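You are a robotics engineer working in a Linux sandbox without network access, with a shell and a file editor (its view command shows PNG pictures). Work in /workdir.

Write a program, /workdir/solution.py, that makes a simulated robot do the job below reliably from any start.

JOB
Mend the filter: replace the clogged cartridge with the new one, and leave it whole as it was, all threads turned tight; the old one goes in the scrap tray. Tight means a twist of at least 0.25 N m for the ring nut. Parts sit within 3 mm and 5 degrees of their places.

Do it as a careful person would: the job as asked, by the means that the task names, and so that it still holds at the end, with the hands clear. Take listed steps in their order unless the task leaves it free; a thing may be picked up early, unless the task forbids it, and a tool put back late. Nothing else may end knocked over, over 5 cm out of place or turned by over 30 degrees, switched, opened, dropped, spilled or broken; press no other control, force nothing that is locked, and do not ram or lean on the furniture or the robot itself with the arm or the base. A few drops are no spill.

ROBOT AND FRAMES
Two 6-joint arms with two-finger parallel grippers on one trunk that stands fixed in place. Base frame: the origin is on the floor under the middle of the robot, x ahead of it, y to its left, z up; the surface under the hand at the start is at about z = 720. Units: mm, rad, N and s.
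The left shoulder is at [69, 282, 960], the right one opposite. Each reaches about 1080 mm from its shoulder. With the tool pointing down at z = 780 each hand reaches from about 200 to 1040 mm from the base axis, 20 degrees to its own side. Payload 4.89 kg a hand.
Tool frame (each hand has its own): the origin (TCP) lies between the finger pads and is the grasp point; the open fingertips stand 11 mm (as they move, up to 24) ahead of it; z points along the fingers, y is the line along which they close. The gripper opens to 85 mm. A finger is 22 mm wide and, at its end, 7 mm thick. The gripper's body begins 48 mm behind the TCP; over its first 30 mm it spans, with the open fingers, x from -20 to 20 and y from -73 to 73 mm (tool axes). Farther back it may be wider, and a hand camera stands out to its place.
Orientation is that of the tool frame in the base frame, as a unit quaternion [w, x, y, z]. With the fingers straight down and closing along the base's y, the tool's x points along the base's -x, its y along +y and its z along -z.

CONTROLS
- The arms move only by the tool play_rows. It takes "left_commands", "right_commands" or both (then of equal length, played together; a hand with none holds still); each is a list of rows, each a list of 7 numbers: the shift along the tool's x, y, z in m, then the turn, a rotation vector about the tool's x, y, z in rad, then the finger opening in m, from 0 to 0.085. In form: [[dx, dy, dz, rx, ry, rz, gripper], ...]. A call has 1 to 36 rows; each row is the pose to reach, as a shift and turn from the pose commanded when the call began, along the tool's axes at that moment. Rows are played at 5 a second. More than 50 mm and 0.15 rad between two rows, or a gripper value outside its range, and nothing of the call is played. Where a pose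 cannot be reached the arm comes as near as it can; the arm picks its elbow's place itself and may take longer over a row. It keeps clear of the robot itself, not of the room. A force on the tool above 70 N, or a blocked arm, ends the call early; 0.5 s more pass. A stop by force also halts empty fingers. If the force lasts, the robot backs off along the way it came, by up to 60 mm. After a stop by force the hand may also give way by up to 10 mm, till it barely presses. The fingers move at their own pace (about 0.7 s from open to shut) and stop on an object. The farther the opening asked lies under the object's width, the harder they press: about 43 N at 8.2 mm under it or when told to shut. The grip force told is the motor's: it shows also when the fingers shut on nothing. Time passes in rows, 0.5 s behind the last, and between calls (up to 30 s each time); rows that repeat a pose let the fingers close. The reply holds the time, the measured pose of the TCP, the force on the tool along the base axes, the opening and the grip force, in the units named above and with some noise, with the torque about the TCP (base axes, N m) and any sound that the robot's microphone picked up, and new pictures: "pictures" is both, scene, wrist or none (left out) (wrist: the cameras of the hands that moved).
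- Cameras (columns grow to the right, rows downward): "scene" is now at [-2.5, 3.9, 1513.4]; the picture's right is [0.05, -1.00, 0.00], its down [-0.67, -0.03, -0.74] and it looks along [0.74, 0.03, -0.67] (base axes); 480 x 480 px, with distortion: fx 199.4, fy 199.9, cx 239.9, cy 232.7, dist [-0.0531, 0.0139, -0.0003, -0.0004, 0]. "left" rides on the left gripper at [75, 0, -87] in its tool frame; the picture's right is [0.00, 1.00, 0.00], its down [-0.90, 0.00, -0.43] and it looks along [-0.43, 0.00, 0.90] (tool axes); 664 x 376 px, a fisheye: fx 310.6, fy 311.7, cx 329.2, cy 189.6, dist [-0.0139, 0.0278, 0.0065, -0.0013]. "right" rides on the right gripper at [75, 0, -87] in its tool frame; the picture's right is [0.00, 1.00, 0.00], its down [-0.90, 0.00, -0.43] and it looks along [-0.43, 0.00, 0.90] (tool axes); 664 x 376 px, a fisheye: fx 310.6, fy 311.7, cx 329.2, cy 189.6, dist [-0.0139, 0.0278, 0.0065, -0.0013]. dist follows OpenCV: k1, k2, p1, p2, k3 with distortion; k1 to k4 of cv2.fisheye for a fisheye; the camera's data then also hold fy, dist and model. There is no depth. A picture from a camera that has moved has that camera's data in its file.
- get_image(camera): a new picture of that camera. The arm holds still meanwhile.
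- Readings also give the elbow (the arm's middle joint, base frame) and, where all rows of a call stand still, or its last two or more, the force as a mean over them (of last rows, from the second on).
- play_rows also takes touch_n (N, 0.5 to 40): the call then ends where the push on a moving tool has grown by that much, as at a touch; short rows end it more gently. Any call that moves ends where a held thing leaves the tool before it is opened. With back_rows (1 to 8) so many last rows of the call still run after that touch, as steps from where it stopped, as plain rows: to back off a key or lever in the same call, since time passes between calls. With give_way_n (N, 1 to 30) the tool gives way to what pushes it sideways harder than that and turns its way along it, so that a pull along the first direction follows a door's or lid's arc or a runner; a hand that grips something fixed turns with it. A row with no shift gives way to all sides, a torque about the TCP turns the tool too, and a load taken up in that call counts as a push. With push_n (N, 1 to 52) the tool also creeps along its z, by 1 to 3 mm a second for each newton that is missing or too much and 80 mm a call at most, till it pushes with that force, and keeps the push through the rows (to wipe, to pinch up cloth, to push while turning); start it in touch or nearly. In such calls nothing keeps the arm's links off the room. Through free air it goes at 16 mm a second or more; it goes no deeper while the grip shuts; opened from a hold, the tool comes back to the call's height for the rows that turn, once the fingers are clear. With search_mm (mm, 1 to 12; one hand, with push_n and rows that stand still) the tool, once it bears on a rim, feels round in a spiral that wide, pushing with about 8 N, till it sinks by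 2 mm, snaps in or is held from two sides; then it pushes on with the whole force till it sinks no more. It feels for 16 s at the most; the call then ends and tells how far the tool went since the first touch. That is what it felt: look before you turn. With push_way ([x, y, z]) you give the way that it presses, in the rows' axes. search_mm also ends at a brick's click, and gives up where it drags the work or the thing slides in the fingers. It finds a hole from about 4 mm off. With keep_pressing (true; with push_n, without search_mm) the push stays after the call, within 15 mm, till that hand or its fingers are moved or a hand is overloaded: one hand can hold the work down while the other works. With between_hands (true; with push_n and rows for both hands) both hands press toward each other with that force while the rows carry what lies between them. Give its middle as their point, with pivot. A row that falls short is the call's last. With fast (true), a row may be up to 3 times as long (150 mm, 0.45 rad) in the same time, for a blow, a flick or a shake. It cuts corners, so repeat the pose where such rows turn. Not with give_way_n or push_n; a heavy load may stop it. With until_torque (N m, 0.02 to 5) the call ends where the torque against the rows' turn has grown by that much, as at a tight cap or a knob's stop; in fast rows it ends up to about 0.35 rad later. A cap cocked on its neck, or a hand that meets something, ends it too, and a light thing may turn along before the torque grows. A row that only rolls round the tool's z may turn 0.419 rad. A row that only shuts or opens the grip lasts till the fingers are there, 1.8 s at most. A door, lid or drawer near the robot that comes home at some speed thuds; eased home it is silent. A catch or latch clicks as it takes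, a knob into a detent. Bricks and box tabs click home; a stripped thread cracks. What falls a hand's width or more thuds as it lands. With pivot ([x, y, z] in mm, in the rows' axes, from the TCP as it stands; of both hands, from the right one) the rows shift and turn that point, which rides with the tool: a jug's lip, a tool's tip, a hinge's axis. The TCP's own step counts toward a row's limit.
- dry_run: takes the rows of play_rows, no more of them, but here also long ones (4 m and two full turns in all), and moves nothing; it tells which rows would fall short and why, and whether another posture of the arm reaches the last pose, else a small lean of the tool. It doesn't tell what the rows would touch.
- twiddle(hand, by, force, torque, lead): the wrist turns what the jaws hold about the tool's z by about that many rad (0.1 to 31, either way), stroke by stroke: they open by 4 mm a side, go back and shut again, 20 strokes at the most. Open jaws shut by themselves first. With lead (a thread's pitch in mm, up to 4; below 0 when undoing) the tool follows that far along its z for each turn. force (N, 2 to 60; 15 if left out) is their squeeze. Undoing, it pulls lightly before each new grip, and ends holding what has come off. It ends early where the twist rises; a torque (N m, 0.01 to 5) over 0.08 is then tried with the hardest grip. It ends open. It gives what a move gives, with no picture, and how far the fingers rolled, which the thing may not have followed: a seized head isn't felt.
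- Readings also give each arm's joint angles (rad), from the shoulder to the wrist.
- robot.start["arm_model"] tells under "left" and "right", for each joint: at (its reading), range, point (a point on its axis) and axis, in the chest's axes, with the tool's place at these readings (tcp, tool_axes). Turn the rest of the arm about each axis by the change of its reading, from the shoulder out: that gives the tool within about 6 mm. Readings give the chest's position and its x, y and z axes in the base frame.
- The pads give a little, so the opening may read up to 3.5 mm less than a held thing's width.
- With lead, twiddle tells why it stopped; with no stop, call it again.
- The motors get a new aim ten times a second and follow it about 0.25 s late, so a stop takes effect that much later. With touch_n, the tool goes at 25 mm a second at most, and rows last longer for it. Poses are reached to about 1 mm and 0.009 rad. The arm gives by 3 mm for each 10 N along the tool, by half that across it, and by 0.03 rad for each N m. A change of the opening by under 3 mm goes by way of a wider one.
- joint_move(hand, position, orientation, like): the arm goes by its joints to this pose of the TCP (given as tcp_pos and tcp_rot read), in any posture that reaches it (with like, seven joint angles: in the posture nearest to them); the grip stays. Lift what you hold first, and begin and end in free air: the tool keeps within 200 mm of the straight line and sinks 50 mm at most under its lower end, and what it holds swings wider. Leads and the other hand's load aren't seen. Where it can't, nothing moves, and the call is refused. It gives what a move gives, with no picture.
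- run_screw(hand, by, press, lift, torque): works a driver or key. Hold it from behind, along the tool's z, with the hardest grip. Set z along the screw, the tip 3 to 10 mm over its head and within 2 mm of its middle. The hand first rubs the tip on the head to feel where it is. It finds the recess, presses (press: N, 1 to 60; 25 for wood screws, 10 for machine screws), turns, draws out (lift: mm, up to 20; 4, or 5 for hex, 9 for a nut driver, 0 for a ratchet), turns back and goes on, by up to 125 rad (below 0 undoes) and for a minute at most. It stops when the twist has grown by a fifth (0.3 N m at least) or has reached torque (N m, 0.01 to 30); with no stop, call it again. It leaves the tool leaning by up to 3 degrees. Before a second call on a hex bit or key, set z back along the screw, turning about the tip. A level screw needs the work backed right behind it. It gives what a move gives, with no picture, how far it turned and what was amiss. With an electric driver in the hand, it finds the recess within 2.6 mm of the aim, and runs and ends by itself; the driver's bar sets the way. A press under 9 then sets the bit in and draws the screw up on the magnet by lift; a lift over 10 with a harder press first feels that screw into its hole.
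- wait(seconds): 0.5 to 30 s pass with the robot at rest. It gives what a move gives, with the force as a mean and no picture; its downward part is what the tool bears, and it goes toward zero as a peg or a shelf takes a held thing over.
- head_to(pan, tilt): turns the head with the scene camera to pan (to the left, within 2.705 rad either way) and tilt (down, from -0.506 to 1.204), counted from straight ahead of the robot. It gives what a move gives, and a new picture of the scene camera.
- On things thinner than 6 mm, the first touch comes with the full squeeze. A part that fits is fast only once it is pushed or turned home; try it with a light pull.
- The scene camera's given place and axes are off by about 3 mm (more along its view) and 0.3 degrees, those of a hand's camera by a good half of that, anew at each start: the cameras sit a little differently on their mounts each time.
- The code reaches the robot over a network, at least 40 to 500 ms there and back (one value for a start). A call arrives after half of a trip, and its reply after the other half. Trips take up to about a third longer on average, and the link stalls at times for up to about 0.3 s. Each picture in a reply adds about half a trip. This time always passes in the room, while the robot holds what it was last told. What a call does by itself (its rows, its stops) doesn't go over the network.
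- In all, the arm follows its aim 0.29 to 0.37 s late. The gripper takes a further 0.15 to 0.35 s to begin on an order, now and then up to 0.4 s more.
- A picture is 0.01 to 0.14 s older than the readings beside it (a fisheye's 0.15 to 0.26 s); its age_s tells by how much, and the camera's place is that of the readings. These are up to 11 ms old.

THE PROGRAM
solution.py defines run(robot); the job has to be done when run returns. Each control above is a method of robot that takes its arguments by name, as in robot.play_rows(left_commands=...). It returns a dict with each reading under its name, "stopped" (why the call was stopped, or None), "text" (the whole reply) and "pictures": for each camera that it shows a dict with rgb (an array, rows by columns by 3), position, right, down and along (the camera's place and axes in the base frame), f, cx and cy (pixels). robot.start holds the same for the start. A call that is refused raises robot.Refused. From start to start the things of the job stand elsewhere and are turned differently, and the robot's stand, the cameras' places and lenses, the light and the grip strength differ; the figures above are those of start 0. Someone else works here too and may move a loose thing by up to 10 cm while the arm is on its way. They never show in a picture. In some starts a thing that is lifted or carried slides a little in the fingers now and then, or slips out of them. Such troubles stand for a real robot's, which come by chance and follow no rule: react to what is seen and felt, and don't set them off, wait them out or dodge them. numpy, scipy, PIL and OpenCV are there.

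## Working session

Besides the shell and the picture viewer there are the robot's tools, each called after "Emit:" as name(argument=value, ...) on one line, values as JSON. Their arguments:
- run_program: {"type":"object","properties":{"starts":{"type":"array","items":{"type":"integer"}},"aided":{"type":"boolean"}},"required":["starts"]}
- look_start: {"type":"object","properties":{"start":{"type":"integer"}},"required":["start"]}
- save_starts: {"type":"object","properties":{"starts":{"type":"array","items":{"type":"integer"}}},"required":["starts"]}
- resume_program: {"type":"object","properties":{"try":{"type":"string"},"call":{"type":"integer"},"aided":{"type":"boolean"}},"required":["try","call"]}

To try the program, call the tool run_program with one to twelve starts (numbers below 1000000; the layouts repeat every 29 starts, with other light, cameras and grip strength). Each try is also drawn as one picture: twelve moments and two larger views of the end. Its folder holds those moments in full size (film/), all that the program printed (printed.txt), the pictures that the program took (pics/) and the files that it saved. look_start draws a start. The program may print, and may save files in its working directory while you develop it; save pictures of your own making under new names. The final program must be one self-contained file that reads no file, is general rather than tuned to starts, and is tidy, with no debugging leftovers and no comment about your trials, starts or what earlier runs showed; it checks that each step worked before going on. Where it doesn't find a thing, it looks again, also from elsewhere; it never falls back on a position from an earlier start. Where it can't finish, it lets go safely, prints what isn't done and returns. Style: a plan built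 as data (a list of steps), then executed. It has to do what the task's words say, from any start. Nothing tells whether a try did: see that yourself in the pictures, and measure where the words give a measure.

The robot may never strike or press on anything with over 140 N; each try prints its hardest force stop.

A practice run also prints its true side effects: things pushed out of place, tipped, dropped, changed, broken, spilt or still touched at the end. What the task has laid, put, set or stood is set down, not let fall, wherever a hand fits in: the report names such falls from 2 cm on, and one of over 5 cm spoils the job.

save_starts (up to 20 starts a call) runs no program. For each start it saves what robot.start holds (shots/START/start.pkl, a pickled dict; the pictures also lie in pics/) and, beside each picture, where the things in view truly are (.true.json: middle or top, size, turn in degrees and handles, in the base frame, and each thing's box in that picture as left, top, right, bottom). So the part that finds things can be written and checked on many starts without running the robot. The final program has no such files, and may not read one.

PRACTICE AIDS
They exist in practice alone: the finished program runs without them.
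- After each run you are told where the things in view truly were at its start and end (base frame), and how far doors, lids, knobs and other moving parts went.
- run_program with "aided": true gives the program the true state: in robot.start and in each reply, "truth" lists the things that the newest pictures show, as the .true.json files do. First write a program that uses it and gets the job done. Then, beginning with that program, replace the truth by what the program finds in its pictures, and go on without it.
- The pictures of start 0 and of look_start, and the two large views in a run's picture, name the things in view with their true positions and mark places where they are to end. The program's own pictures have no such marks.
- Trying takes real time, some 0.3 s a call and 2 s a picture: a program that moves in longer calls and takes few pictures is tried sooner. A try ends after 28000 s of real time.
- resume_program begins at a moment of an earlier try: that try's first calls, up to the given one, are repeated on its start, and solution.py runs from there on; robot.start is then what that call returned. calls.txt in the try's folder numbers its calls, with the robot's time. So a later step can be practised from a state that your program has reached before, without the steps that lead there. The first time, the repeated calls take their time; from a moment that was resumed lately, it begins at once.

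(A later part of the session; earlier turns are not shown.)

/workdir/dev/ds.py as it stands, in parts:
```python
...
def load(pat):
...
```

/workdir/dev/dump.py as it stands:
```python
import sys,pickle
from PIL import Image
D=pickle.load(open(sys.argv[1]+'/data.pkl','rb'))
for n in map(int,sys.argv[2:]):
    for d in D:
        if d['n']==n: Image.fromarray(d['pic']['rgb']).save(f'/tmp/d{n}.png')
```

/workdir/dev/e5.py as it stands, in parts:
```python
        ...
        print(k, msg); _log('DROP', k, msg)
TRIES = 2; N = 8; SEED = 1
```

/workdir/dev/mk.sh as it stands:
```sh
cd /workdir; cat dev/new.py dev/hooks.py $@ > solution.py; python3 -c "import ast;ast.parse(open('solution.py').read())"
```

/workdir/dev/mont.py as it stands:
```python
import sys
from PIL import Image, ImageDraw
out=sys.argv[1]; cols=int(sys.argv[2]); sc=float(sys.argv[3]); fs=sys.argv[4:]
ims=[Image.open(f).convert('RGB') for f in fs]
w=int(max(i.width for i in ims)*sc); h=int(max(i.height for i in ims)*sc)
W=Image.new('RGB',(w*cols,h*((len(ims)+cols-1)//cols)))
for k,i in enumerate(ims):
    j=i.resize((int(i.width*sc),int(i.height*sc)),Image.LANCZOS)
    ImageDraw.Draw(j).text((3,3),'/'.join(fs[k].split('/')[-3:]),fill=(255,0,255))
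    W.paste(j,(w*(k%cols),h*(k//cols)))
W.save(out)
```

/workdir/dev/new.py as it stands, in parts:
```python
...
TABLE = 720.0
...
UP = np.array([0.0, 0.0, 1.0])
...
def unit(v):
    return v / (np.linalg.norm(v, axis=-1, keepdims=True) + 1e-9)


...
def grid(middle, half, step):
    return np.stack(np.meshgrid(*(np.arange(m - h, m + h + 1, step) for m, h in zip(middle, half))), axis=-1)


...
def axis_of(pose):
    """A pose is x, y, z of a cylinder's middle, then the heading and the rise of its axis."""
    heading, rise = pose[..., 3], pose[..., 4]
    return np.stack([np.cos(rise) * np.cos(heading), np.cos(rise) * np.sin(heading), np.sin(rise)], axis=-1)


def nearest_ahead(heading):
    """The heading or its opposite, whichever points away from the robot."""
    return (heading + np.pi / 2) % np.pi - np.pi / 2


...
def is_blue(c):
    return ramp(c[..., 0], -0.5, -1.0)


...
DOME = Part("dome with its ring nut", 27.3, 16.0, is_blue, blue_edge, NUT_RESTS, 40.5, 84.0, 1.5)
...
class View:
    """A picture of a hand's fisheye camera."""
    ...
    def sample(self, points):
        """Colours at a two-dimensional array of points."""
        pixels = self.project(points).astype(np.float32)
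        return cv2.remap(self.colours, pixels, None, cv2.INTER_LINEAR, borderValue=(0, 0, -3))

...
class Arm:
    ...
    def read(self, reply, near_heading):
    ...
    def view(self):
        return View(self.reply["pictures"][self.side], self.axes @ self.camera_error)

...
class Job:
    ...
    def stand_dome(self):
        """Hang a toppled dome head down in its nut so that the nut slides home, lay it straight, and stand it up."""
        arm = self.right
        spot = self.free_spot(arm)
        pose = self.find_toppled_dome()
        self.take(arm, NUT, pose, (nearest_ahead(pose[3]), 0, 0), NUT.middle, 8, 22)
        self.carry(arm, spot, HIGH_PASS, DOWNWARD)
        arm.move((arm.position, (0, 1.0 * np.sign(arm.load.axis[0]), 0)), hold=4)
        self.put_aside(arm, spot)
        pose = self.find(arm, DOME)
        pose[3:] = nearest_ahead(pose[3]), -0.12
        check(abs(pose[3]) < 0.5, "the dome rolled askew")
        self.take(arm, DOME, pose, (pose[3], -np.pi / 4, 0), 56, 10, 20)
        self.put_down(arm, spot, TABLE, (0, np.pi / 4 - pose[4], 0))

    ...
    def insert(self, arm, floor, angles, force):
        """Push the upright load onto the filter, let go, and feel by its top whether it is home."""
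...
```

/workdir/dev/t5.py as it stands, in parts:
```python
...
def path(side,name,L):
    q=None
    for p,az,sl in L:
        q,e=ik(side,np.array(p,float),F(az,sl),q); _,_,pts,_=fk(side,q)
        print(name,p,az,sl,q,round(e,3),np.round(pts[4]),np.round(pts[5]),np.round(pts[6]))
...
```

Emit:
resume_program(try="019_start120", call=114, aided=true)

```text
start 120: the program ran to its end; ended at 948 s after 207 calls; force stops 0; side effects: none; picture: runs/029_start120/film.png
truly, at the start (base frame, mm): filter dome middle [632.0, 85.0, 812.0], turned -90.0 degrees; new cartridge middle [485.0, 425.0, 754.0], turned -165.0 degrees; ring nut middle [632.0, 85.0, 769.0], turned -90.0 degrees; scrap tray top [557.0, -195.0, 724.0], turned -90.0 degrees; scrap tray middle [557.0, -195.0, 735.0], turned -90.0 degrees; cartridge rack middle [567.0, 355.0, 732.0], turned -90.0 degrees; brass stem middle [532.0, -400.0, 759.0], turned -90.0 degrees; air coupling middle [582.0, -400.0, 757.0], turned -90.0 degrees; brass stem middle [482.0, -400.0, 759.0], turned -90.0 degrees; brass stem middle [432.0, -400.0, 759.0], turned -90.0 degrees; yellow lead plug middle [494.0, 619.0, 727.0], turned -146.0 degrees; exhaust silencer middle [582.0, -450.0, 758.0], turned -90.0 degrees; brass stem middle [532.0, -450.0, 759.0], turned -90.0 degrees; black hose plug middle [444.0, 619.0, 727.0], turned -146.0 degrees; brass stem middle [482.0, -450.0, 759.0], turned -90.0 degrees; stem rack middle [507.0, -425.0, 733.0], turned -90.0 degrees
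truly, at the end (base frame, mm): filter dome middle [436.0, -49.0, 744.0], turned -69.0 degrees; new cartridge middle [632.0, 85.0, 801.0], turned -165.0 degrees; ring nut middle [406.0, -55.0, 747.0], turned -78.0 degrees; clogged cartridge middle [562.0, -198.0, 738.0], turned -90.0 degrees; scrap tray top [557.0, -195.0, 724.0], turned -90.0 degrees; scrap tray middle [557.0, -195.0, 735.0], turned -90.0 degrees; cartridge rack middle [567.0, 355.0, 732.0], turned -90.0 degrees; black hose plug middle [444.0, 619.0, 727.0], turned -146.0 degrees; blue hose plug middle [394.0, 619.0, 727.0], turned -146.0 degrees; yellow lead plug middle [494.0, 619.0, 727.0], turned -146.0 degrees; brass stem middle [432.0, -400.0, 759.0], turned -90.0 degrees; brass stem middle [482.0, -400.0, 759.0], turned -90.0 degrees; brass stem middle [532.0, -400.0, 759.0], turned -90.0 degrees; air coupling middle [582.0, -400.0, 757.0], turned -90.0 degrees; stem rack middle [507.0, -425.0, 733.0], turned -90.0 degrees; brass stem middle [432.0, -450.0, 759.0], turned -90.0 degrees
0 [([442.0, -8.0, 747.0], 90), ([448.0, -8.0, 746.0], 86)]
take: the dome with its ring nut slipped from the fingers
1 [([466.0, 36.0, 729.0], 0), ([466.0, 36.0, 762.0], 0)]
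2 [([455.0, 0.0, 729.0], 0), ([455.0, 0.0, 762.0], 0)]
3 [([368.0, 15.0, 747.0], 90), ([371.0, 18.0, 746.0], 85)]
4 [([418.0, 21.0, 729.0], 0), ([418.0, 21.0, 762.0], 0)]
5 [([391.0, 24.0, 747.0], 90), ([424.0, 21.0, 743.0], 98)]
take: the dome with its ring nut slipped from the fingers
take: the dome with its ring nut slipped from the fingers
```

```bash
cd /workdir; grep -E "MOUTH|DROP|SETBACK|find_toppled" runs/029_start120/log.txt | cut -c1-150; sed -n '/DROP 0/,/DROP 1/p' runs/029_start120/log.txt | cut -c1-200 | tail -n +12
```

```text
DROP 0 [([442.0, -8.0, 747.0], 90), ([448.0, -8.0, 746.0], 86)]
19 [406] r find_toppled_dome/look_from (487.4,-13.8,893.2) (2.53,-0.61,-0.01) F(0.1,0.1,-0.2) Mz 0.0 op 85.1 0.1 
20 [409] r find_toppled_dome/look_from (495.8,-19.1,865.9) (2.89,-0.70,-0.00) F(-1.0,-0.4,0.6) Mz -0.01 op 85.1 0.1 
    MOUTH 0.84 0.04
21 [414] r find_toppled_dome/look_from (397.9,-13.9,896.0) (0.31,-0.71,-0.00) F(0.1,-0.2,0.8) Mz 0.01 op 85.1 0.1 
22 [416] r find_toppled_dome/look_from (388.2,-12.6,872.1) (0.04,-0.70,0.00) F(0.2,-0.1,-0.2) Mz -0.02 op 85.1 0.0 
    MOUTH 0.43 3.18
SETBACK Setback('the dome with its ring nut slipped from the fingers')
36 [453] r find_toppled_dome/look_from (389.6,-12.8,869.1) (0.04,-0.70,0.00) F(0.4,-0.2,0.2) Mz 0.02 op 85.4 0.1 
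    MOUTH 0.44 3.18
37 [458] r find_toppled_dome/look_from (487.1,-21.1,894.9) (2.64,-0.70,-0.01) F(0.2,0.5,-0.4) Mz 0.0 op 85.4 0.0 
38 [460] r find_toppled_dome/look_from (497.6,-21.7,870.9) (2.90,-0.69,0.00) F(-0.1,-1.1,0.2) Mz 0.03 op 85.4 0.0 
    MOUTH 0.85 6.32
DROP 1 [([466.0, 36.0, 729.0], 0), ([466.0, 36.0, 762.0], 0)]
DROP 2 [([455.0, 0.0, 729.0], 0), ([455.0, 0.0, 762.0], 0)]
DROP 3 [([368.0, 15.0, 747.0], 90), ([371.0, 18.0, 746.0], 85)]
108 [654] r find_toppled_dome/look_from (332.6,-27.1,870.7) (0.82,-0.69,-0.00) F(0.5,0.7,-0.3) Mz 0.0 op 85.1 0.0 
    MOUTH 0.51 3.97
109 [659] r find_toppled_dome/look_from (389.4,41.7,895.5) (-1.67,-0.70,-0.00) F(0.2,0.1,-0.4) Mz -0.01 op 85.1 0.0 
110 [662] r find_toppled_dome/look_from (403.8,58.2,869.8) (-2.30,-0.69,-0.01) F(0.6,-0.8,0.2) Mz 0.03 op 85.1 0.1 
    MOUTH 0.82 7.11
DROP 4 [([418.0, 21.0, 729.0], 0), ([418.0, 21.0, 762.0], 0)]
DROP 5 [([391.0, 24.0, 747.0], 90), ([424.0, 21.0, 743.0], 98)]
165 [823] r find_toppled_dome/look_from (331.8,33.5,871.0) (-0.10,-0.70,0.00) F(-0.9,0.0,1.0) Mz 0.03 op 84.9 0.0 
    MOUTH 0.49 3.04
166 [829] r find_toppled_dome/look_from (427.1,12.7,896.4) (2.40,-0.70,0.00) F(-0.2,1.0,-0.1) Mz 0.0 op 84.9 0.1 
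167 [831] r find_toppled_dome/look_from (446.9,9.7,869.3) (2.90,-0.70,0.00) F(0.7,-0.3,0.1) Mz 0.01 op 84.9 0.1 
    MOUTH 0.33 6.18
SETBACK Setback('the dome with its ring nut slipped from the fingers')
197 [921] r find_toppled_dome/look_from (477.8,-50.5,896.3) (2.42,-0.58,0.01) F(-0.1,-0.3,0.4) Mz 0.03 op 85.1 0.0 
198 [923] r find_toppled_dome/look_from (489.0,-58.7,870.5) (2.90,-0.70,0.01) F(-0.2,-0.3,0.7) Mz -0.03 op 85.1 0.0 
    MOUTH 0.40 0.11
199 [929] r find_toppled_dome/look_from (391.4,-57.1,895.2) (0.36,-0.70,0.01) F(-0.1,0.2,0.3) Mz 0.01 op 85.1 0.1 
200 [931] r find_toppled_dome/look_from (381.6,-55.2,868.9) (0.11,-0.70,-0.00) F(-0.1,0.8,-0.4) Mz 0.01 op 85.1 0.0 
    MOUTH 0.66 3.25
SETBACK Setback('the dome with its ring nut slipped from the fingers')
    MOUTH 0.84 0.04
21 [414] r find_toppled_dome/look_from (397.9,-13.9,896.0) (0.31,-0.71,-0.00) F(0.1,-0.2,0.8) Mz 0.01 op 85.1 0.1 
22 [416] r find_toppled_dome/look_from (388.2,-12.6,872.1) (0.04,-0.70,0.00) F(0.2,-0.1,-0.2) Mz -0.02 op 85.1 0.0 
    MOUTH 0.43 3.18
23 [420] r stand_dome/take (443.7,-8.7,809.6) (0.04,0.00,-0.00) F(0.1,1.0,-0.1) Mz -0.01 op 77.1 0.0 
    HOVER dome with its ring nut 1.06 (0.0,0.0)
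24 [422] r take/settle (442.5,-7.6,809.9) (0.04,0.00,-0.00) F(-0.1,0.4,0.5) Mz 0.02 op 77.1 0.0 
25 [423] r take/settle (441.9,-9.8,810.5) (0.04,0.00,-0.00) F(0.3,-0.4,-0.4) Mz 0.0 op 77.1 0.0 
26 [424] r take/settle (441.4,-7.7,810.4) (0.03,0.00,0.01) F(-1.0,-0.6,1.6) Mz 0.03 op 77.1 0.0 
27 [428] r stand_dome/take (443.0,-7.0,756.2) (0.04,0.00,-0.00) F(-0.6,0.0,0.5) Mz -0.01 op 77.1 0.0 
28 [430] r stand_dome/take (443.0,-7.1,756.4) (0.04,-0.01,-0.00) F(1.1,0.6,0.9) Mz -0.03 op 54.8 42.8 
29 [432] r stand_dome/take (443.0,-8.4,780.4) (0.04,-0.00,-0.00) F(0.3,-0.6,0.6) Mz 0.0 op 48.7 14.5 
       filter dome [451.0, -8.0, 745.0] -95.0 85 in tool (-7.9,0.1,35.4)
       ring nut [443.0, -9.0, 747.0] -87.0 90 in tool (0.2,-0.5,33.4)
SETBACK Setback('the dome with its ring nut slipped from the fingers')
30 [435] r attempt/let_go (442.9,-8.7,894.6) (0.04,-0.00,-0.00) F(0.3,0.0,-0.4) Mz 0.0 op 63.7 0.0 
31 [438] r inspect/look_from (426.8,-48.0,894.7) (0.01,-0.00,-0.00) F(-0.4,-0.2,0.1) Mz -0.01 op 85.4 0.1 
32 [440] r inspect/look_from (426.9,32.6,895.8) (-0.00,0.00,0.00) F(0.6,0.1,0.4) Mz 0.03 op 85.4 0.1 
    FIT dome with its ring nut 2 0.93 (443.75,-8.75,740.25,3.18,0.05) err (0.8,0.2,-6.8)
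33 [444] r free_spot/look_from (469.4,-50.3,958.6) (-0.00,0.00,-0.00) F(0.4,0.2,-0.2) Mz 0.0 op 85.4 0.0 
34 [446] r inspect/look_from (432.3,-49.2,895.4) (-0.00,-0.00,0.01) F(0.1,-0.4,-0.5) Mz 0.02 op 85.4 0.1 
35 [449] r inspect/look_from (427.0,30.9,895.7) (-0.00,0.00,-0.00) F(1.2,-0.4,-0.3) Mz 0.05 op 85.4 0.1 
    FIT dome with its ring nut 2 0.89 (443.75,-9.00,740.25,3.18,0.04) err (0.8,0.0,-6.8)
36 [453] r find_toppled_dome/look_from (389.6,-12.8,869.1) (0.04,-0.70,0.00) F(0.4,-0.2,0.2) Mz 0.02 op 85.4 0.1 
    MOUTH 0.44 3.18
37 [458] r find_toppled_dome/look_from (487.1,-21.1,894.9) (2.64,-0.70,-0.01) F(0.2,0.5,-0.4) Mz 0.0 op 85.4 0.0 
38 [460] r find_toppled_dome/look_from (497.6,-21.7,870.9) (2.90,-0.69,0.00) F(-0.1,-1.1,0.2) Mz 0.03 op 85.4 0.0 
    MOUTH 0.85 6.32
39 [466] r stand_dome/take (453.5,-10.9,894.7) (0.53,-0.12,0.01) F(0.5,0.3,-1.0) Mz 0.01 op 77.3 0.1 
40 [469] r stand_dome/take (443.9,-10.6,811.7) (0.04,0.01,0.00) F(-0.2,0.1,0.0) Mz -0.01 op 77.3 0.0 
    HOVER dome with its ring nut 1.05 (0.0,0.0)
41 [470] r take/settle (443.5,-8.7,809.7) (0.04,-0.00,0.00) F(-0.8,0.3,0.2) Mz 0.01 op 77.3 0.1 
42 [473] r stand_dome/take (445.2,-9.7,754.9) (0.04,0.00,-0.00) F(0.4,0.4,-0.4) Mz -0.05 op 77.3 0.0 
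43 [475] r stand_dome/take (445.3,-9.6,755.2) (0.04,0.00,-0.00) F(0.2,0.9,0.9) Mz -0.01 op 55.1 42.5 
44 [478] r stand_dome/take (443.7,-7.9,778.0) (0.04,0.00,-0.00) F(-0.2,-0.1,-2.6) Mz 0.0 op 55.1 42.4 
       filter dome [452.0, -8.0, 766.0] -106.0 77 in tool (-8.3,-0.4,12.0)
       ring nut [441.0, -8.0, 770.0] -87.0 90 in tool (2.7,0.1,8.0)
45 [481] r stand_dome/carry (536.8,-76.5,914.0) (0.00,-0.00,0.00) F(-0.1,-0.2,-2.6) Mz -0.03 op 55.1 42.3 
       filter dome [545.0, -76.0, 902.0] -108.0 77 in tool (-8.2,0.5,12.0)
       ring nut [534.0, -76.0, 906.0] -90.0 90 in tool (2.8,0.5,8.0)
46 [484] r take_dome/stand_dome (537.2,-77.2,911.5) (0.00,-1.00,0.00) F(0.5,0.1,-2.1) Mz 0.01 op 55.1 42.6 
       filter dome [525.0, -77.0, 869.0] -36.0 155 in tool (42.3,0.2,12.8)
       ring nut [542.0, -77.0, 905.0] -119.0 148 in tool (2.9,0.2,7.6)
47 [489] r put_down/carry (473.3,-77.4,913.1) (2.41,-0.23,0.00) F(-0.1,-0.8,-2.0) Mz 0.01 op 55.1 43.2 
       filter dome [501.0, -102.0, 891.0] 77.0 111 in tool (41.1,-0.2,13.1)
       ring nut [474.0, -78.0, 905.0] 39.0 104 in tool (2.7,-0.0,7.7)
48 [493] r put_down/carry (453.3,-78.7,789.9) (3.14,0.00,0.00) F(0.9,0.1,-1.8) Mz -0.02 op 55.1 42.0 
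       filter dome [494.0, -79.0, 776.0] 105.0 101 in tool (40.7,0.1,14.0)
       ring nut [456.0, -79.0, 782.0] 90.0 90 in tool (2.7,0.3,7.9)
49 [495] r put_aside/put_down (453.4,-78.7,755.5) (3.14,0.00,0.01) F(0.0,-0.2,-1.3) Mz 0.02 op 55.1 42.3 ['stopped in row 2 (right hand): the force on the tool changed by as much as was asked; the com
       filter dome [493.0, -79.0, 743.0] 100.0 97 in tool (39.6,0.1,12.7)
       ring nut [456.0, -79.0, 748.0] 90.0 90 in tool (2.6,0.2,7.5)
50 [497] r put_down/release (453.5,-78.7,755.0) (3.14,0.00,0.00) F(0.5,-0.7,0.4) Mz -0.03 op 76.9 0.0 
51 [499] r put_down/release (456.3,-81.9,898.3) (3.14,0.00,0.00) F(0.0,-0.7,0.2) Mz 0.04 op 76.9 0.0 
52 [505] r inspect/look_from (471.9,-105.9,890.7) (0.75,-0.00,0.00) F(0.3,0.2,-0.3) Mz -0.02 op 85.1 0.0 
53 [507] r inspect/look_from (478.4,-115.1,891.7) (-0.00,-0.00,0.00) F(0.8,0.0,0.2) Mz -0.01 op 85.1 0.0 
54 [510] r inspect/look_from (478.4,-36.7,896.7) (-0.00,-0.00,-0.00) F(0.3,-0.3,-0.5) Mz 0.03 op 85.1 0.2 
    FIT dome with its ring nut 2 1.02 (455.90,-79.50,740.75,-0.01,-0.06) err (-0.1,-0.5,-6.2)
55 [513] r inspect/look_from (442.2,-120.9,894.1) (-0.00,-0.00,-0.00) F(0.1,-0.1,-0.2) Mz 0.01 op 85.1 0.1 
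56 [516] r inspect/look_from (438.8,-39.0,893.9) (0.01,-0.00,0.01) F(-1.2,0.4,-0.5) Mz 0.01 op 85.1 0.0 
    FIT dome with its ring nut 2 1.06 (456.15,-79.00,739.75,3.14,0.06) err (0.1,0.0,-7.2)
57 [521] r stand_dome/take (520.7,-78.1,801.0) (-0.00,0.79,-0.01) F(-0.6,0.3,0.2) Mz -0.01 op 60.8 0.0 
    HOVER dome with its ring nut 0.33 (-3.0,0.0)
58 [523] r take/settle (516.7,-79.8,803.0) (0.01,0.78,0.00) F(0.1,-0.4,-0.7) Mz 0.02 op 60.8 0.0 
59 [524] r take/settle (517.5,-78.7,803.4) (0.01,0.79,0.00) F(-0.3,0.7,-0.3) Mz 0.02 op 60.8 0.1 
60 [527] r stand_dome/take (515.1,-82.0,747.7) (-0.00,0.78,-0.01) F(-0.5,0.0,-0.2) Mz -0.01 op 60.8 0.1 
61 [530] r stand_dome/take (515.2,-82.1,747.9) (-0.00,0.78,-0.01) F(0.6,0.5,0.2) Mz 0.01 op 39.4 43.6 
       CHANGED filter dome [493.0, -79.0, 743.0] [492.0, -82.0, 743.0] 100.0 97
       CHANGED ring nut [456.0, -79.0, 747.0] [455.0, -82.0, 748.0] 89.0 90
62 [532] r stand_dome/take (515.0,-80.1,772.0) (-0.00,0.78,-0.01) F(0.1,0.0,-1.9) Mz 0.0 op 39.4 43.5 
       filter dome [492.0, -80.0, 767.0] 100.0 97 in tool (12.8,0.2,19.7)
       ring nut [455.0, -80.0, 771.0] 89.0 90 in tool (42.0,0.4,42.9)
63 [537] r put_down/carry (487.9,-78.2,875.6) (-0.00,-0.90,0.00) F(-0.4,0.0,-2.2) Mz 0.01 op 39.4 43.3 
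       filter dome [496.0, -78.0, 853.0] 36.0 1 in tool (12.7,0.2,20.4)
       ring nut [496.0, -78.0, 811.0] 126.0 1 in tool (45.6,0.2,46.5)
64 [539] r put_down/carry (488.6,-75.2,814.8) (-0.00,-0.90,0.00) F(0.2,0.0,-1.9) Mz 0.04 op 39.4 43.1 
       filter dome [496.0, -75.0, 792.0] 36.0 1 in tool (13.2,0.2,20.0)
       ring nut [496.0, -75.0, 750.0] 126.0 1 in tool (46.1,0.2,46.2)
65 [541] r stand_dome/put_down (489.0,-75.1,785.0) (-0.00,-0.90,0.00) F(0.6,-1.3,-2.2) Mz -0.01 op 39.4 43.5 ['stopped in row 2 (right hand): the force on the tool changed by as much as was asked; the
       filter dome [496.0, -75.0, 762.0] 36.0 1 in tool (13.6,0.1,19.8)
       ring nut [496.0, -75.0, 729.0] 126.0 0 in tool (39.4,0.1,40.4)
66 [543] r put_down/release (489.1,-75.2,784.9) (-0.00,-0.90,0.00) F(-0.2,-0.2,-0.9) Mz -0.01 op 62.5 0.1 
67 [545] r put_down/release (491.5,-78.2,892.4) (-0.00,-0.90,0.00) F(-0.4,-0.7,0.3) Mz 0.0 op 62.5 0.0 
68 [549] r inspect/look_from (478.6,-117.8,896.0) (-0.00,-0.01,0.00) F(-0.2,-0.4,0.3) Mz -0.01 op 84.8 0.0 
69 [551] r inspect/look_from (479.6,-39.4,896.8) (-0.00,0.00,-0.00) F(-0.2,1.0,-0.1) Mz -0.02 op 84.8 0.1 
    FIT dome with its ring nut 2 0.87 (495.90,-75.75,728.25,0.00,1.57) err (-0.1,-0.8,-0.8)
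70 [555] r take_dome/take (495.6,-74.9,835.7) (0.00,-0.00,0.00) F(-0.4,0.2,-0.1) Mz 0.03 op 70.6 0.0 
    HOVER dome with its ring nut 1.04 (0.0,0.0)
71 [556] r take/settle (495.2,-75.1,834.4) (0.00,-0.00,0.00) F(-0.5,-0.5,0.2) Mz -0.02 op 70.6 0.1 
72 [558] r take/settle (495.7,-76.1,834.5) (-0.01,-0.00,0.00) F(0.6,0.3,0.1) Mz -0.02 op 70.6 0.0 
73 [561] r take_dome/take (496.4,-77.2,779.8) (0.00,0.01,0.00) F(0.6,-0.4,0.2) Mz -0.01 op 70.6 0.0 
74 [563] r take_dome/take (496.5,-77.1,780.0) (0.00,0.01,0.00) F(-0.4,1.6,0.1) Mz -0.01 op 39.2 35.1 
75 [565] r take_dome/take (497.3,-76.1,802.8) (0.00,0.01,0.00) F(-0.2,0.8,-1.3) Mz -0.02 op 39.2 34.9 
       filter dome [496.0, -76.0, 785.0] 35.0 0 in tool (1.2,0.1,17.8)
       ring nut [496.0, -77.0, 742.0] 126.0 0 in tool (0.9,-0.9,60.8)
    SLIDE dome with its ring nut 0.74 (0.0,0.0,-5.0) err (0.7,0.9,-2.7)
76 [567] r run/_run (494.2,23.3,840.4) (0.00,-0.08,0.17) F(-0.2,-0.6,-2.3) Mz -0.01 op 39.2 35.4 
       filter dome [495.0, 26.0, 823.0] 35.0 11 in tool (0.6,-0.3,17.6)
       ring nut [498.0, 33.0, 781.0] 127.0 11 in tool (1.1,-0.5,60.3)
77 [569] r run/_run (366.7,61.8,840.4) (0.00,-0.08,0.17) F(-2.1,0.3,-0.1) Mz 0.01 op 49.8 0.0 
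       CHANGED filter dome [495.0, 26.0, 823.0] [466.0, 36.0, 762.0] 41.0 0
       CHANGED ring nut [498.0, 33.0, 781.0] [466.0, 36.0, 729.0] 132.0 0
78 [573] r _run/look_from (417.6,44.9,1001.0) (0.00,-0.00,0.00) F(0.2,-0.3,-0.6) Mz 0.03 op 84.6 0.1 
79 [575] r _run/look_from (417.7,45.0,1000.1) (0.00,-0.00,0.00) F(-0.4,-0.1,0.3) Mz 0.02 op 84.6 0.1 
DROP 1 [([466.0, 36.0, 729.0], 0), ([466.0, 36.0, 762.0], 0)]
```

```bash
cd /workdir; grep -B9 SETBACK runs/029_start120/log.txt | cut -c1-220 | tail -22; grep -E "HOVER" runs/029_start120/log.txt | tr '\n' ' ' | sed 's/HOVER dome with its ring nut//g'; python3 dev/dump.py runs/029_start120 20 22 57 165 167 198 200 108;  python3 dev/mont.py /tmp/m.png 3 0.9 /tmp/d{20,22,57,165,167,108,200,198}.png
```

```text
--
185 [883] r take/settle (494.8,-51.4,803.7) (-0.00,0.79,-0.00) F(0.8,-0.6,0.5) Mz -0.01 op 61.3 0.1 
186 [886] r stand_dome/take (495.3,-51.1,750.2) (-0.00,0.79,-0.00) F(-0.3,0.0,0.3) Mz -0.03 op 60.9 0.1 
187 [889] r stand_dome/take (495.4,-51.1,750.3) (-0.00,0.79,-0.00) F(0.4,-0.4,-0.1) Mz 0.01 op 39.7 43.2 
188 [891] r stand_dome/take (494.8,-51.2,774.1) (-0.00,0.79,-0.00) F(0.5,-0.1,-2.3) Mz -0.01 op 39.7 43.0 
       filter dome [470.0, -51.0, 767.0] -80.0 97 in tool (12.5,0.2,22.6)
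       ring nut [433.0, -51.0, 770.0] -91.0 90 in tool (40.7,0.3,46.7)
189 [894] r put_down/carry (493.9,-52.7,938.6) (0.00,0.68,0.01) F(0.8,-1.9,0.0) Mz -0.08 op 34.1 0.1 ['heard: thud', 'stopped in row 9 (right hand): the held thing left the tool; the commanded pose is now the measured on
       CHANGED filter dome [470.0, -51.0, 767.0] [471.0, -45.0, 743.0] -74.0 98
       CHANGED ring nut [433.0, -51.0, 770.0] [437.0, -48.0, 747.0] -84.0 90
SETBACK Setback('the dome with its ring nut slipped from the fingers')
--
203 [938] r take/settle (436.8,-47.7,809.9) (0.11,-0.00,-0.00) F(0.7,0.3,-0.9) Mz 0.01 op 77.0 0.0 
204 [941] r stand_dome/take (437.8,-48.2,756.3) (0.11,-0.00,-0.00) F(-0.5,-0.4,1.0) Mz -0.01 op 77.0 0.0 
205 [943] r stand_dome/take (437.8,-48.2,756.4) (0.11,0.01,0.00) F(0.0,0.7,0.4) Mz 0.01 op 54.8 42.1 
206 [945] r stand_dome/take (437.5,-48.5,778.9) (0.11,0.00,0.00) F(-0.3,0.3,-1.7) Mz 0.01 op 54.8 42.4 
       filter dome [471.0, -45.0, 765.0] -68.0 101 in tool (-33.7,-0.2,13.8)
       ring nut [437.0, -49.0, 770.0] -84.0 90 in tool (0.5,-0.4,8.9)
207 [948] r stand_dome/carry (435.8,-42.0,915.0) (0.10,-0.00,0.01) F(-0.6,-0.2,-0.2) Mz 0.0 op 44.3 0.0 ['stopped in row 7 (right hand): the held thing left the tool; the commanded pose is now the measured one']
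       CHANGED filter dome [471.0, -45.0, 765.0] [436.0, -49.0, 744.0] -69.0 98
       CHANGED ring nut [437.0, -49.0, 770.0] [406.0, -55.0, 747.0] -78.0 90
SETBACK Setback('the dome with its ring nut slipped from the fingers')
     1.00 (0.0,0.0)      1.06 (0.0,0.0)      1.05 (0.0,0.0)      0.33 (-3.0,0.0)      1.04 (0.0,0.0)      0.94 (0.0,0.0)      1.00 (0.0,0.0)      1.03 (0.0,0.0)      0.37 (-3.0,0.0)      1.03 (0.0,0.0)      0.99 (0.0,0.0)      0.79 (3.0,0.0)      0.36 (-3.0,0.0)      0.77 (3.0,0.0) 
```

View /tmp/m.png

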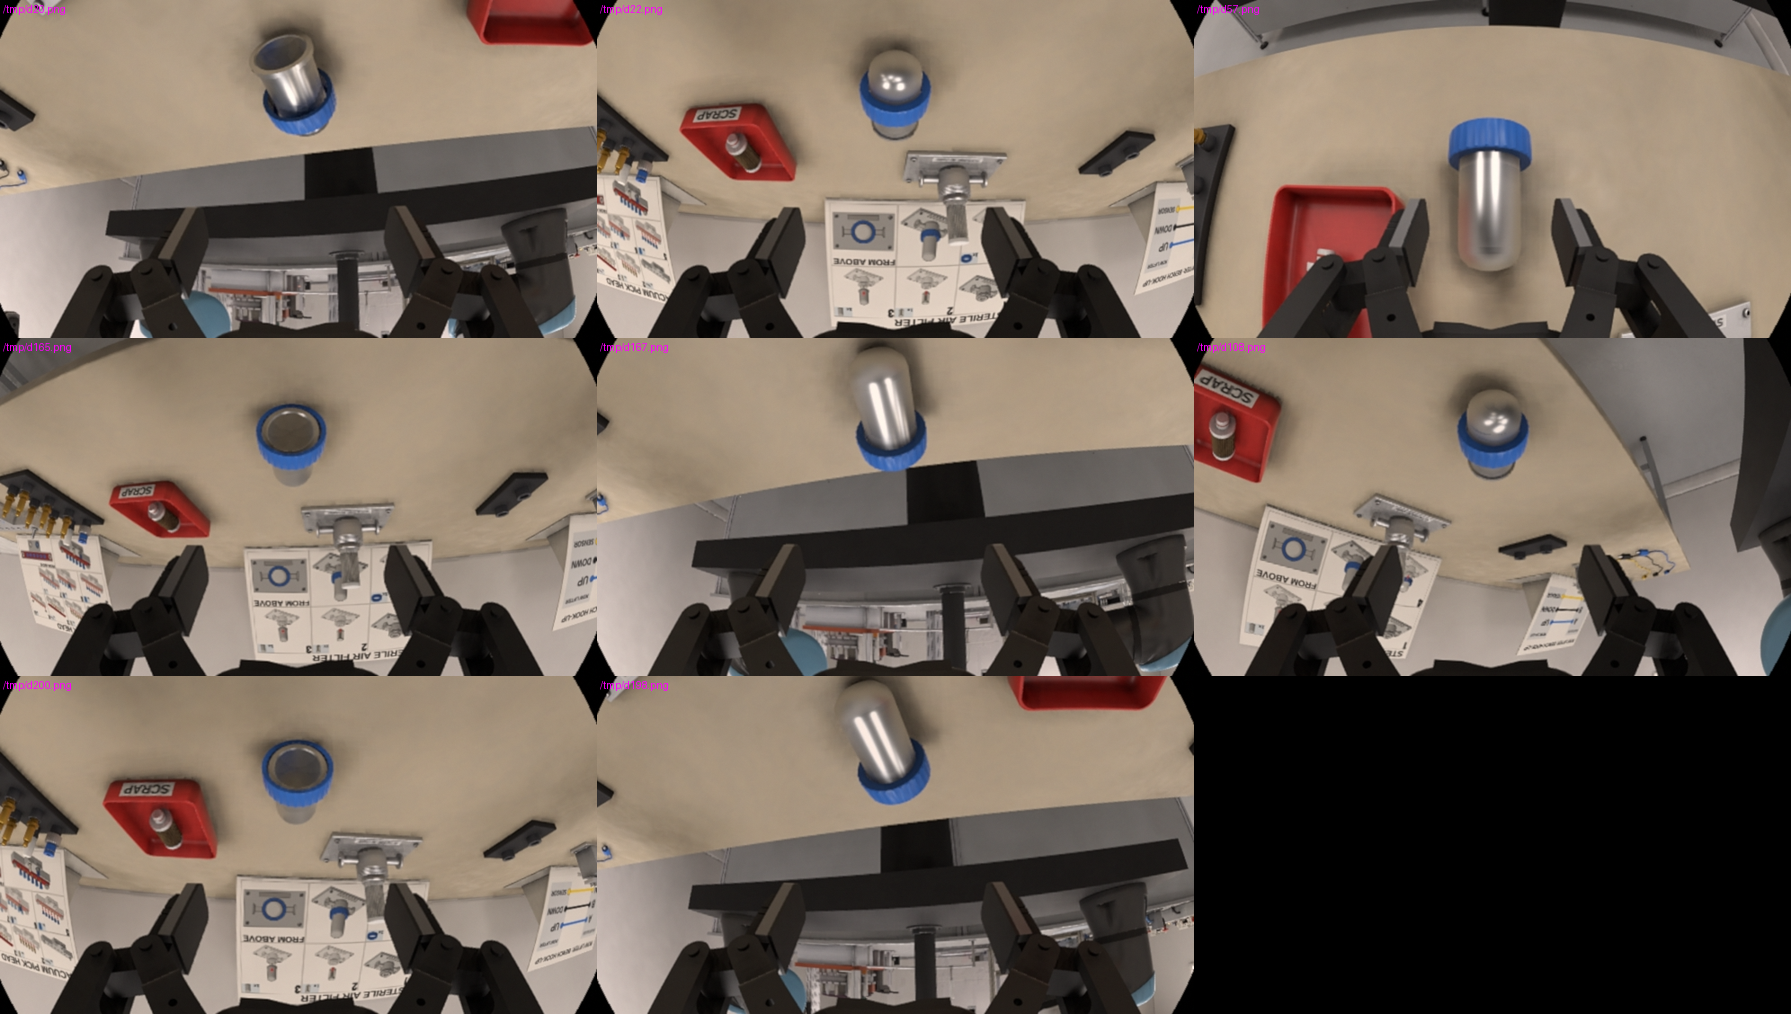

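```bash
cd /workdir; cat > dev/t11.py <<'E'
import sys,pickle,time
sys.path.insert(0,'dev')
from new import *
np.set_printoptions(suppress=True,linewidth=200)
def feats(view,nut,heading):
    reaches, turns, rises = np.array(list(product(range(0, 66, 3), (-0.15, 0, 0.15), np.arange(-0.2, 0.6, 0.1)))).T
    poses = np.column_stack([np.tile(nut[:3], (len(reaches), 1)), heading + turns, rises])
    ax=axis_of(poses); mid=poses[:,:3]+reaches[:,None]*ax
    side=unit(np.cross(ax,UP)); up=np.cross(side,ax)
    g=grid((0,0),(14,14),3.5).reshape(-1,2); g=g[np.hypot(*g.T)<15]
    c=view.sample(mid[:,None]+g@np.stack([side,up],axis=1))
    L=c[...,2]; Lb=np.where(is_blue(c)>.5,0,L)
    L=np.where(L<-2.9,0,L); Lb=np.where(Lb<-2.9,0,Lb)
    return [Lb.mean(1).min(),np.percentile(Lb,80,axis=1).min(),np.percentile(L,80,axis=1).min(),np.percentile(L,95,axis=1).min()]
for r in sys.argv[1:]:
    D=[d for d in pickle.load(open(r+'/data.pkl','rb')) if 'end' in d]
    for a,b in zip(D[::2],D[1::2]):
        print(r[5:],a['n'],*[(round(d['score'],2),np.round(feats(View(d['pic'],d['err']),d['nut'],d['end']),2)) for d in (a,b)])
E
python3 dev/t11.py runs/029_*; sed -i 's/TRIES = 2; N = 8; SEED = 1/TRIES = 4; N = 7; SEED = 2/' dev/e5.py
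python3 - <<'E'
s=open('/workdir/dev/new.py').read()
s=s.replace("pose[3:] = nearest_ahead(pose[3]), -0.12","pose[2:] = TABLE + DOME.radius, nearest_ahead(pose[3]), -0.12")
open('/workdir/dev/new.py','w').write(s)
E
sh dev/mk.sh dev/e5.py
```

```text
029_start120 20 (np.float32(0.84), array([-0.91, -0.85, -0.85, -0.84], dtype=float32)) (np.float32(0.43), array([-0.55, -0.43, -0.43, -0.36], dtype=float32))
029_start120 36 (np.float32(0.44), array([-0.57, -0.43, -0.43, -0.35], dtype=float32)) (np.float32(0.85), array([-0.91, -0.86, -0.86, -0.81], dtype=float32))
029_start120 108 (np.float32(0.51), array([-0.64, -0.52, -0.52, -0.42], dtype=float32)) (np.float32(0.82), array([-0.84, -0.78, -0.78, -0.71], dtype=float32))
029_start120 165 (np.float32(0.49), array([-0.71, -0.68, -0.68, -0.66], dtype=float32)) (np.float32(0.33), array([-0.44, -0.31, -0.31, -0.26], dtype=float32))
029_start120 198 (np.float32(0.4), array([-0.46, -0.31, -0.31, -0.25], dtype=float32)) (np.float32(0.66), array([-0.75, -0.72, -0.72, -0.69], dtype=float32))
```

Emit:
resume_program(try="019_start126", call=111, aided=true)

```text
start 126: the program ran to its end; ended at 727 s after 151 calls; force stops 0; side effects: none; picture: runs/030_start126/film.png
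truly, at the start (base frame, mm): filter dome middle [632.0, 35.0, 812.0], turned -90.0 degrees; new cartridge middle [674.0, 177.0, 754.0], turned -97.0 degrees; ring nut middle [632.0, 35.0, 769.0], turned -90.0 degrees; scrap tray top [557.0, -245.0, 724.0], turned -90.0 degrees; air coupling middle [582.0, -450.0, 757.0], turned -90.0 degrees; cartridge rack middle [567.0, 305.0, 732.0], turned -90.0 degrees; brass stem middle [532.0, -450.0, 759.0], turned -90.0 degrees; scrap tray middle [557.0, -245.0, 735.0], turned -90.0 degrees; exhaust silencer middle [582.0, -500.0, 758.0], turned -90.0 degrees; brass stem middle [482.0, -450.0, 759.0], turned -90.0 degrees; brass stem middle [532.0, -500.0, 759.0], turned -90.0 degrees; brass stem middle [482.0, -500.0, 759.0], turned -90.0 degrees; brass stem middle [432.0, -450.0, 759.0], turned -90.0 degrees; stem rack middle [507.0, -475.0, 733.0], turned -90.0 degrees; brass stem middle [432.0, -500.0, 759.0], turned -90.0 degrees
truly, at the end (base frame, mm): filter dome middle [433.0, 8.0, 743.0], turned -68.0 degrees; new cartridge middle [632.0, 35.0, 801.0], turned -98.0 degrees; ring nut middle [402.0, 2.0, 747.0], turned -78.0 degrees; clogged cartridge middle [562.0, -245.0, 738.0], turned -90.0 degrees; scrap tray top [557.0, -245.0, 724.0], turned -90.0 degrees; black hose plug middle [444.0, 569.0, 727.0], turned -146.0 degrees; blue hose plug middle [394.0, 569.0, 727.0], turned -146.0 degrees; yellow lead plug middle [494.0, 569.0, 727.0], turned -146.0 degrees; cartridge rack middle [567.0, 305.0, 732.0], turned -90.0 degrees; scrap tray middle [557.0, -245.0, 735.0], turned -90.0 degrees
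0 [([381.0, -40.0, 729.0], 0), ([381.0, -40.0, 762.0], 0)]
1 [([339.0, 26.0, 746.0], 134), ([353.0, 24.0, 753.0], 120)]
2 [([417.0, 20.0, 729.0], 0), ([417.0, 19.0, 762.0], 0)]
3 [([460.0, -48.0, 749.0], 98), ([467.0, -56.0, 746.0], 103)]
4 [([446.0, -46.0, 729.0], 0), ([447.0, -46.0, 762.0], 0)]
5 [([371.0, 17.0, 738.0], 18), ([386.0, 15.0, 767.0], 28)]
6 [([402.0, 2.0, 747.0], 90), ([433.0, 8.0, 743.0], 98)]
```

Emit:
resume_program(try="019_start121", call=109, aided=true)

```text
start 121: the program ran to its end; ended at 696 s after 127 calls; force stops 0; side effects: none; picture: runs/031_start121/film.png
truly, at the start (base frame, mm): filter dome middle [632.0, 35.0, 812.0], turned -90.0 degrees; new cartridge middle [610.0, 208.0, 754.0], turned 90.0 degrees; ring nut middle [632.0, 35.0, 769.0], turned -90.0 degrees; scrap tray top [557.0, -245.0, 724.0], turned -90.0 degrees; scrap tray middle [557.0, -245.0, 735.0], turned -90.0 degrees; cartridge rack middle [567.0, 305.0, 732.0], turned -90.0 degrees; brass stem middle [532.0, -450.0, 759.0], turned -90.0 degrees; brass stem middle [482.0, -450.0, 759.0], turned -90.0 degrees; air coupling middle [582.0, -450.0, 757.0], turned -90.0 degrees; brass stem middle [432.0, -450.0, 759.0], turned -90.0 degrees; filter leaflet middle [794.0, -68.0, 853.0], turned -96.0 degrees; brass stem middle [532.0, -500.0, 759.0], turned -90.0 degrees; brass stem middle [482.0, -500.0, 759.0], turned -90.0 degrees; exhaust silencer middle [582.0, -500.0, 758.0], turned -90.0 degrees; brass stem middle [432.0, -500.0, 759.0], turned -90.0 degrees; stem rack middle [507.0, -475.0, 733.0], turned -90.0 degrees
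truly, at the end (base frame, mm): filter dome middle [552.0, -377.0, 741.0], turned 150.0 degrees; new cartridge middle [632.0, 35.0, 801.0], turned 90.0 degrees; ring nut middle [362.0, -126.0, 748.0], turned -90.0 degrees; clogged cartridge middle [564.0, -240.0, 738.0], turned -90.0 degrees; scrap tray top [557.0, -245.0, 724.0], turned -90.0 degrees; scrap tray middle [557.0, -245.0, 735.0], turned -90.0 degrees; black hose plug middle [444.0, 569.0, 727.0], turned -146.0 degrees; brass stem middle [432.0, -450.0, 759.0], turned -90.0 degrees; blue hose plug middle [394.0, 569.0, 727.0], turned -146.0 degrees; brass stem middle [482.0, -450.0, 759.0], turned -90.0 degrees; yellow lead plug middle [494.0, 569.0, 727.0], turned -146.0 degrees; brass stem middle [532.0, -450.0, 759.0], turned -90.0 degrees; cartridge rack middle [567.0, 305.0, 732.0], turned -90.0 degrees; stem rack middle [507.0, -475.0, 733.0], turned -90.0 degrees; air coupling middle [582.0, -450.0, 757.0], turned -90.0 degrees; filter leaflet middle [794.0, -68.0, 853.0], turned -96.0 degrees
0 [([454.0, -63.0, 748.0], 98), ([459.0, -63.0, 748.0], 107)]
take: the fingers missed the dome with its ring nut
take: the fingers missed the dome with its ring nut
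take: the fingers missed the dome with its ring nut
take: the fingers missed the dome with its ring nut
```

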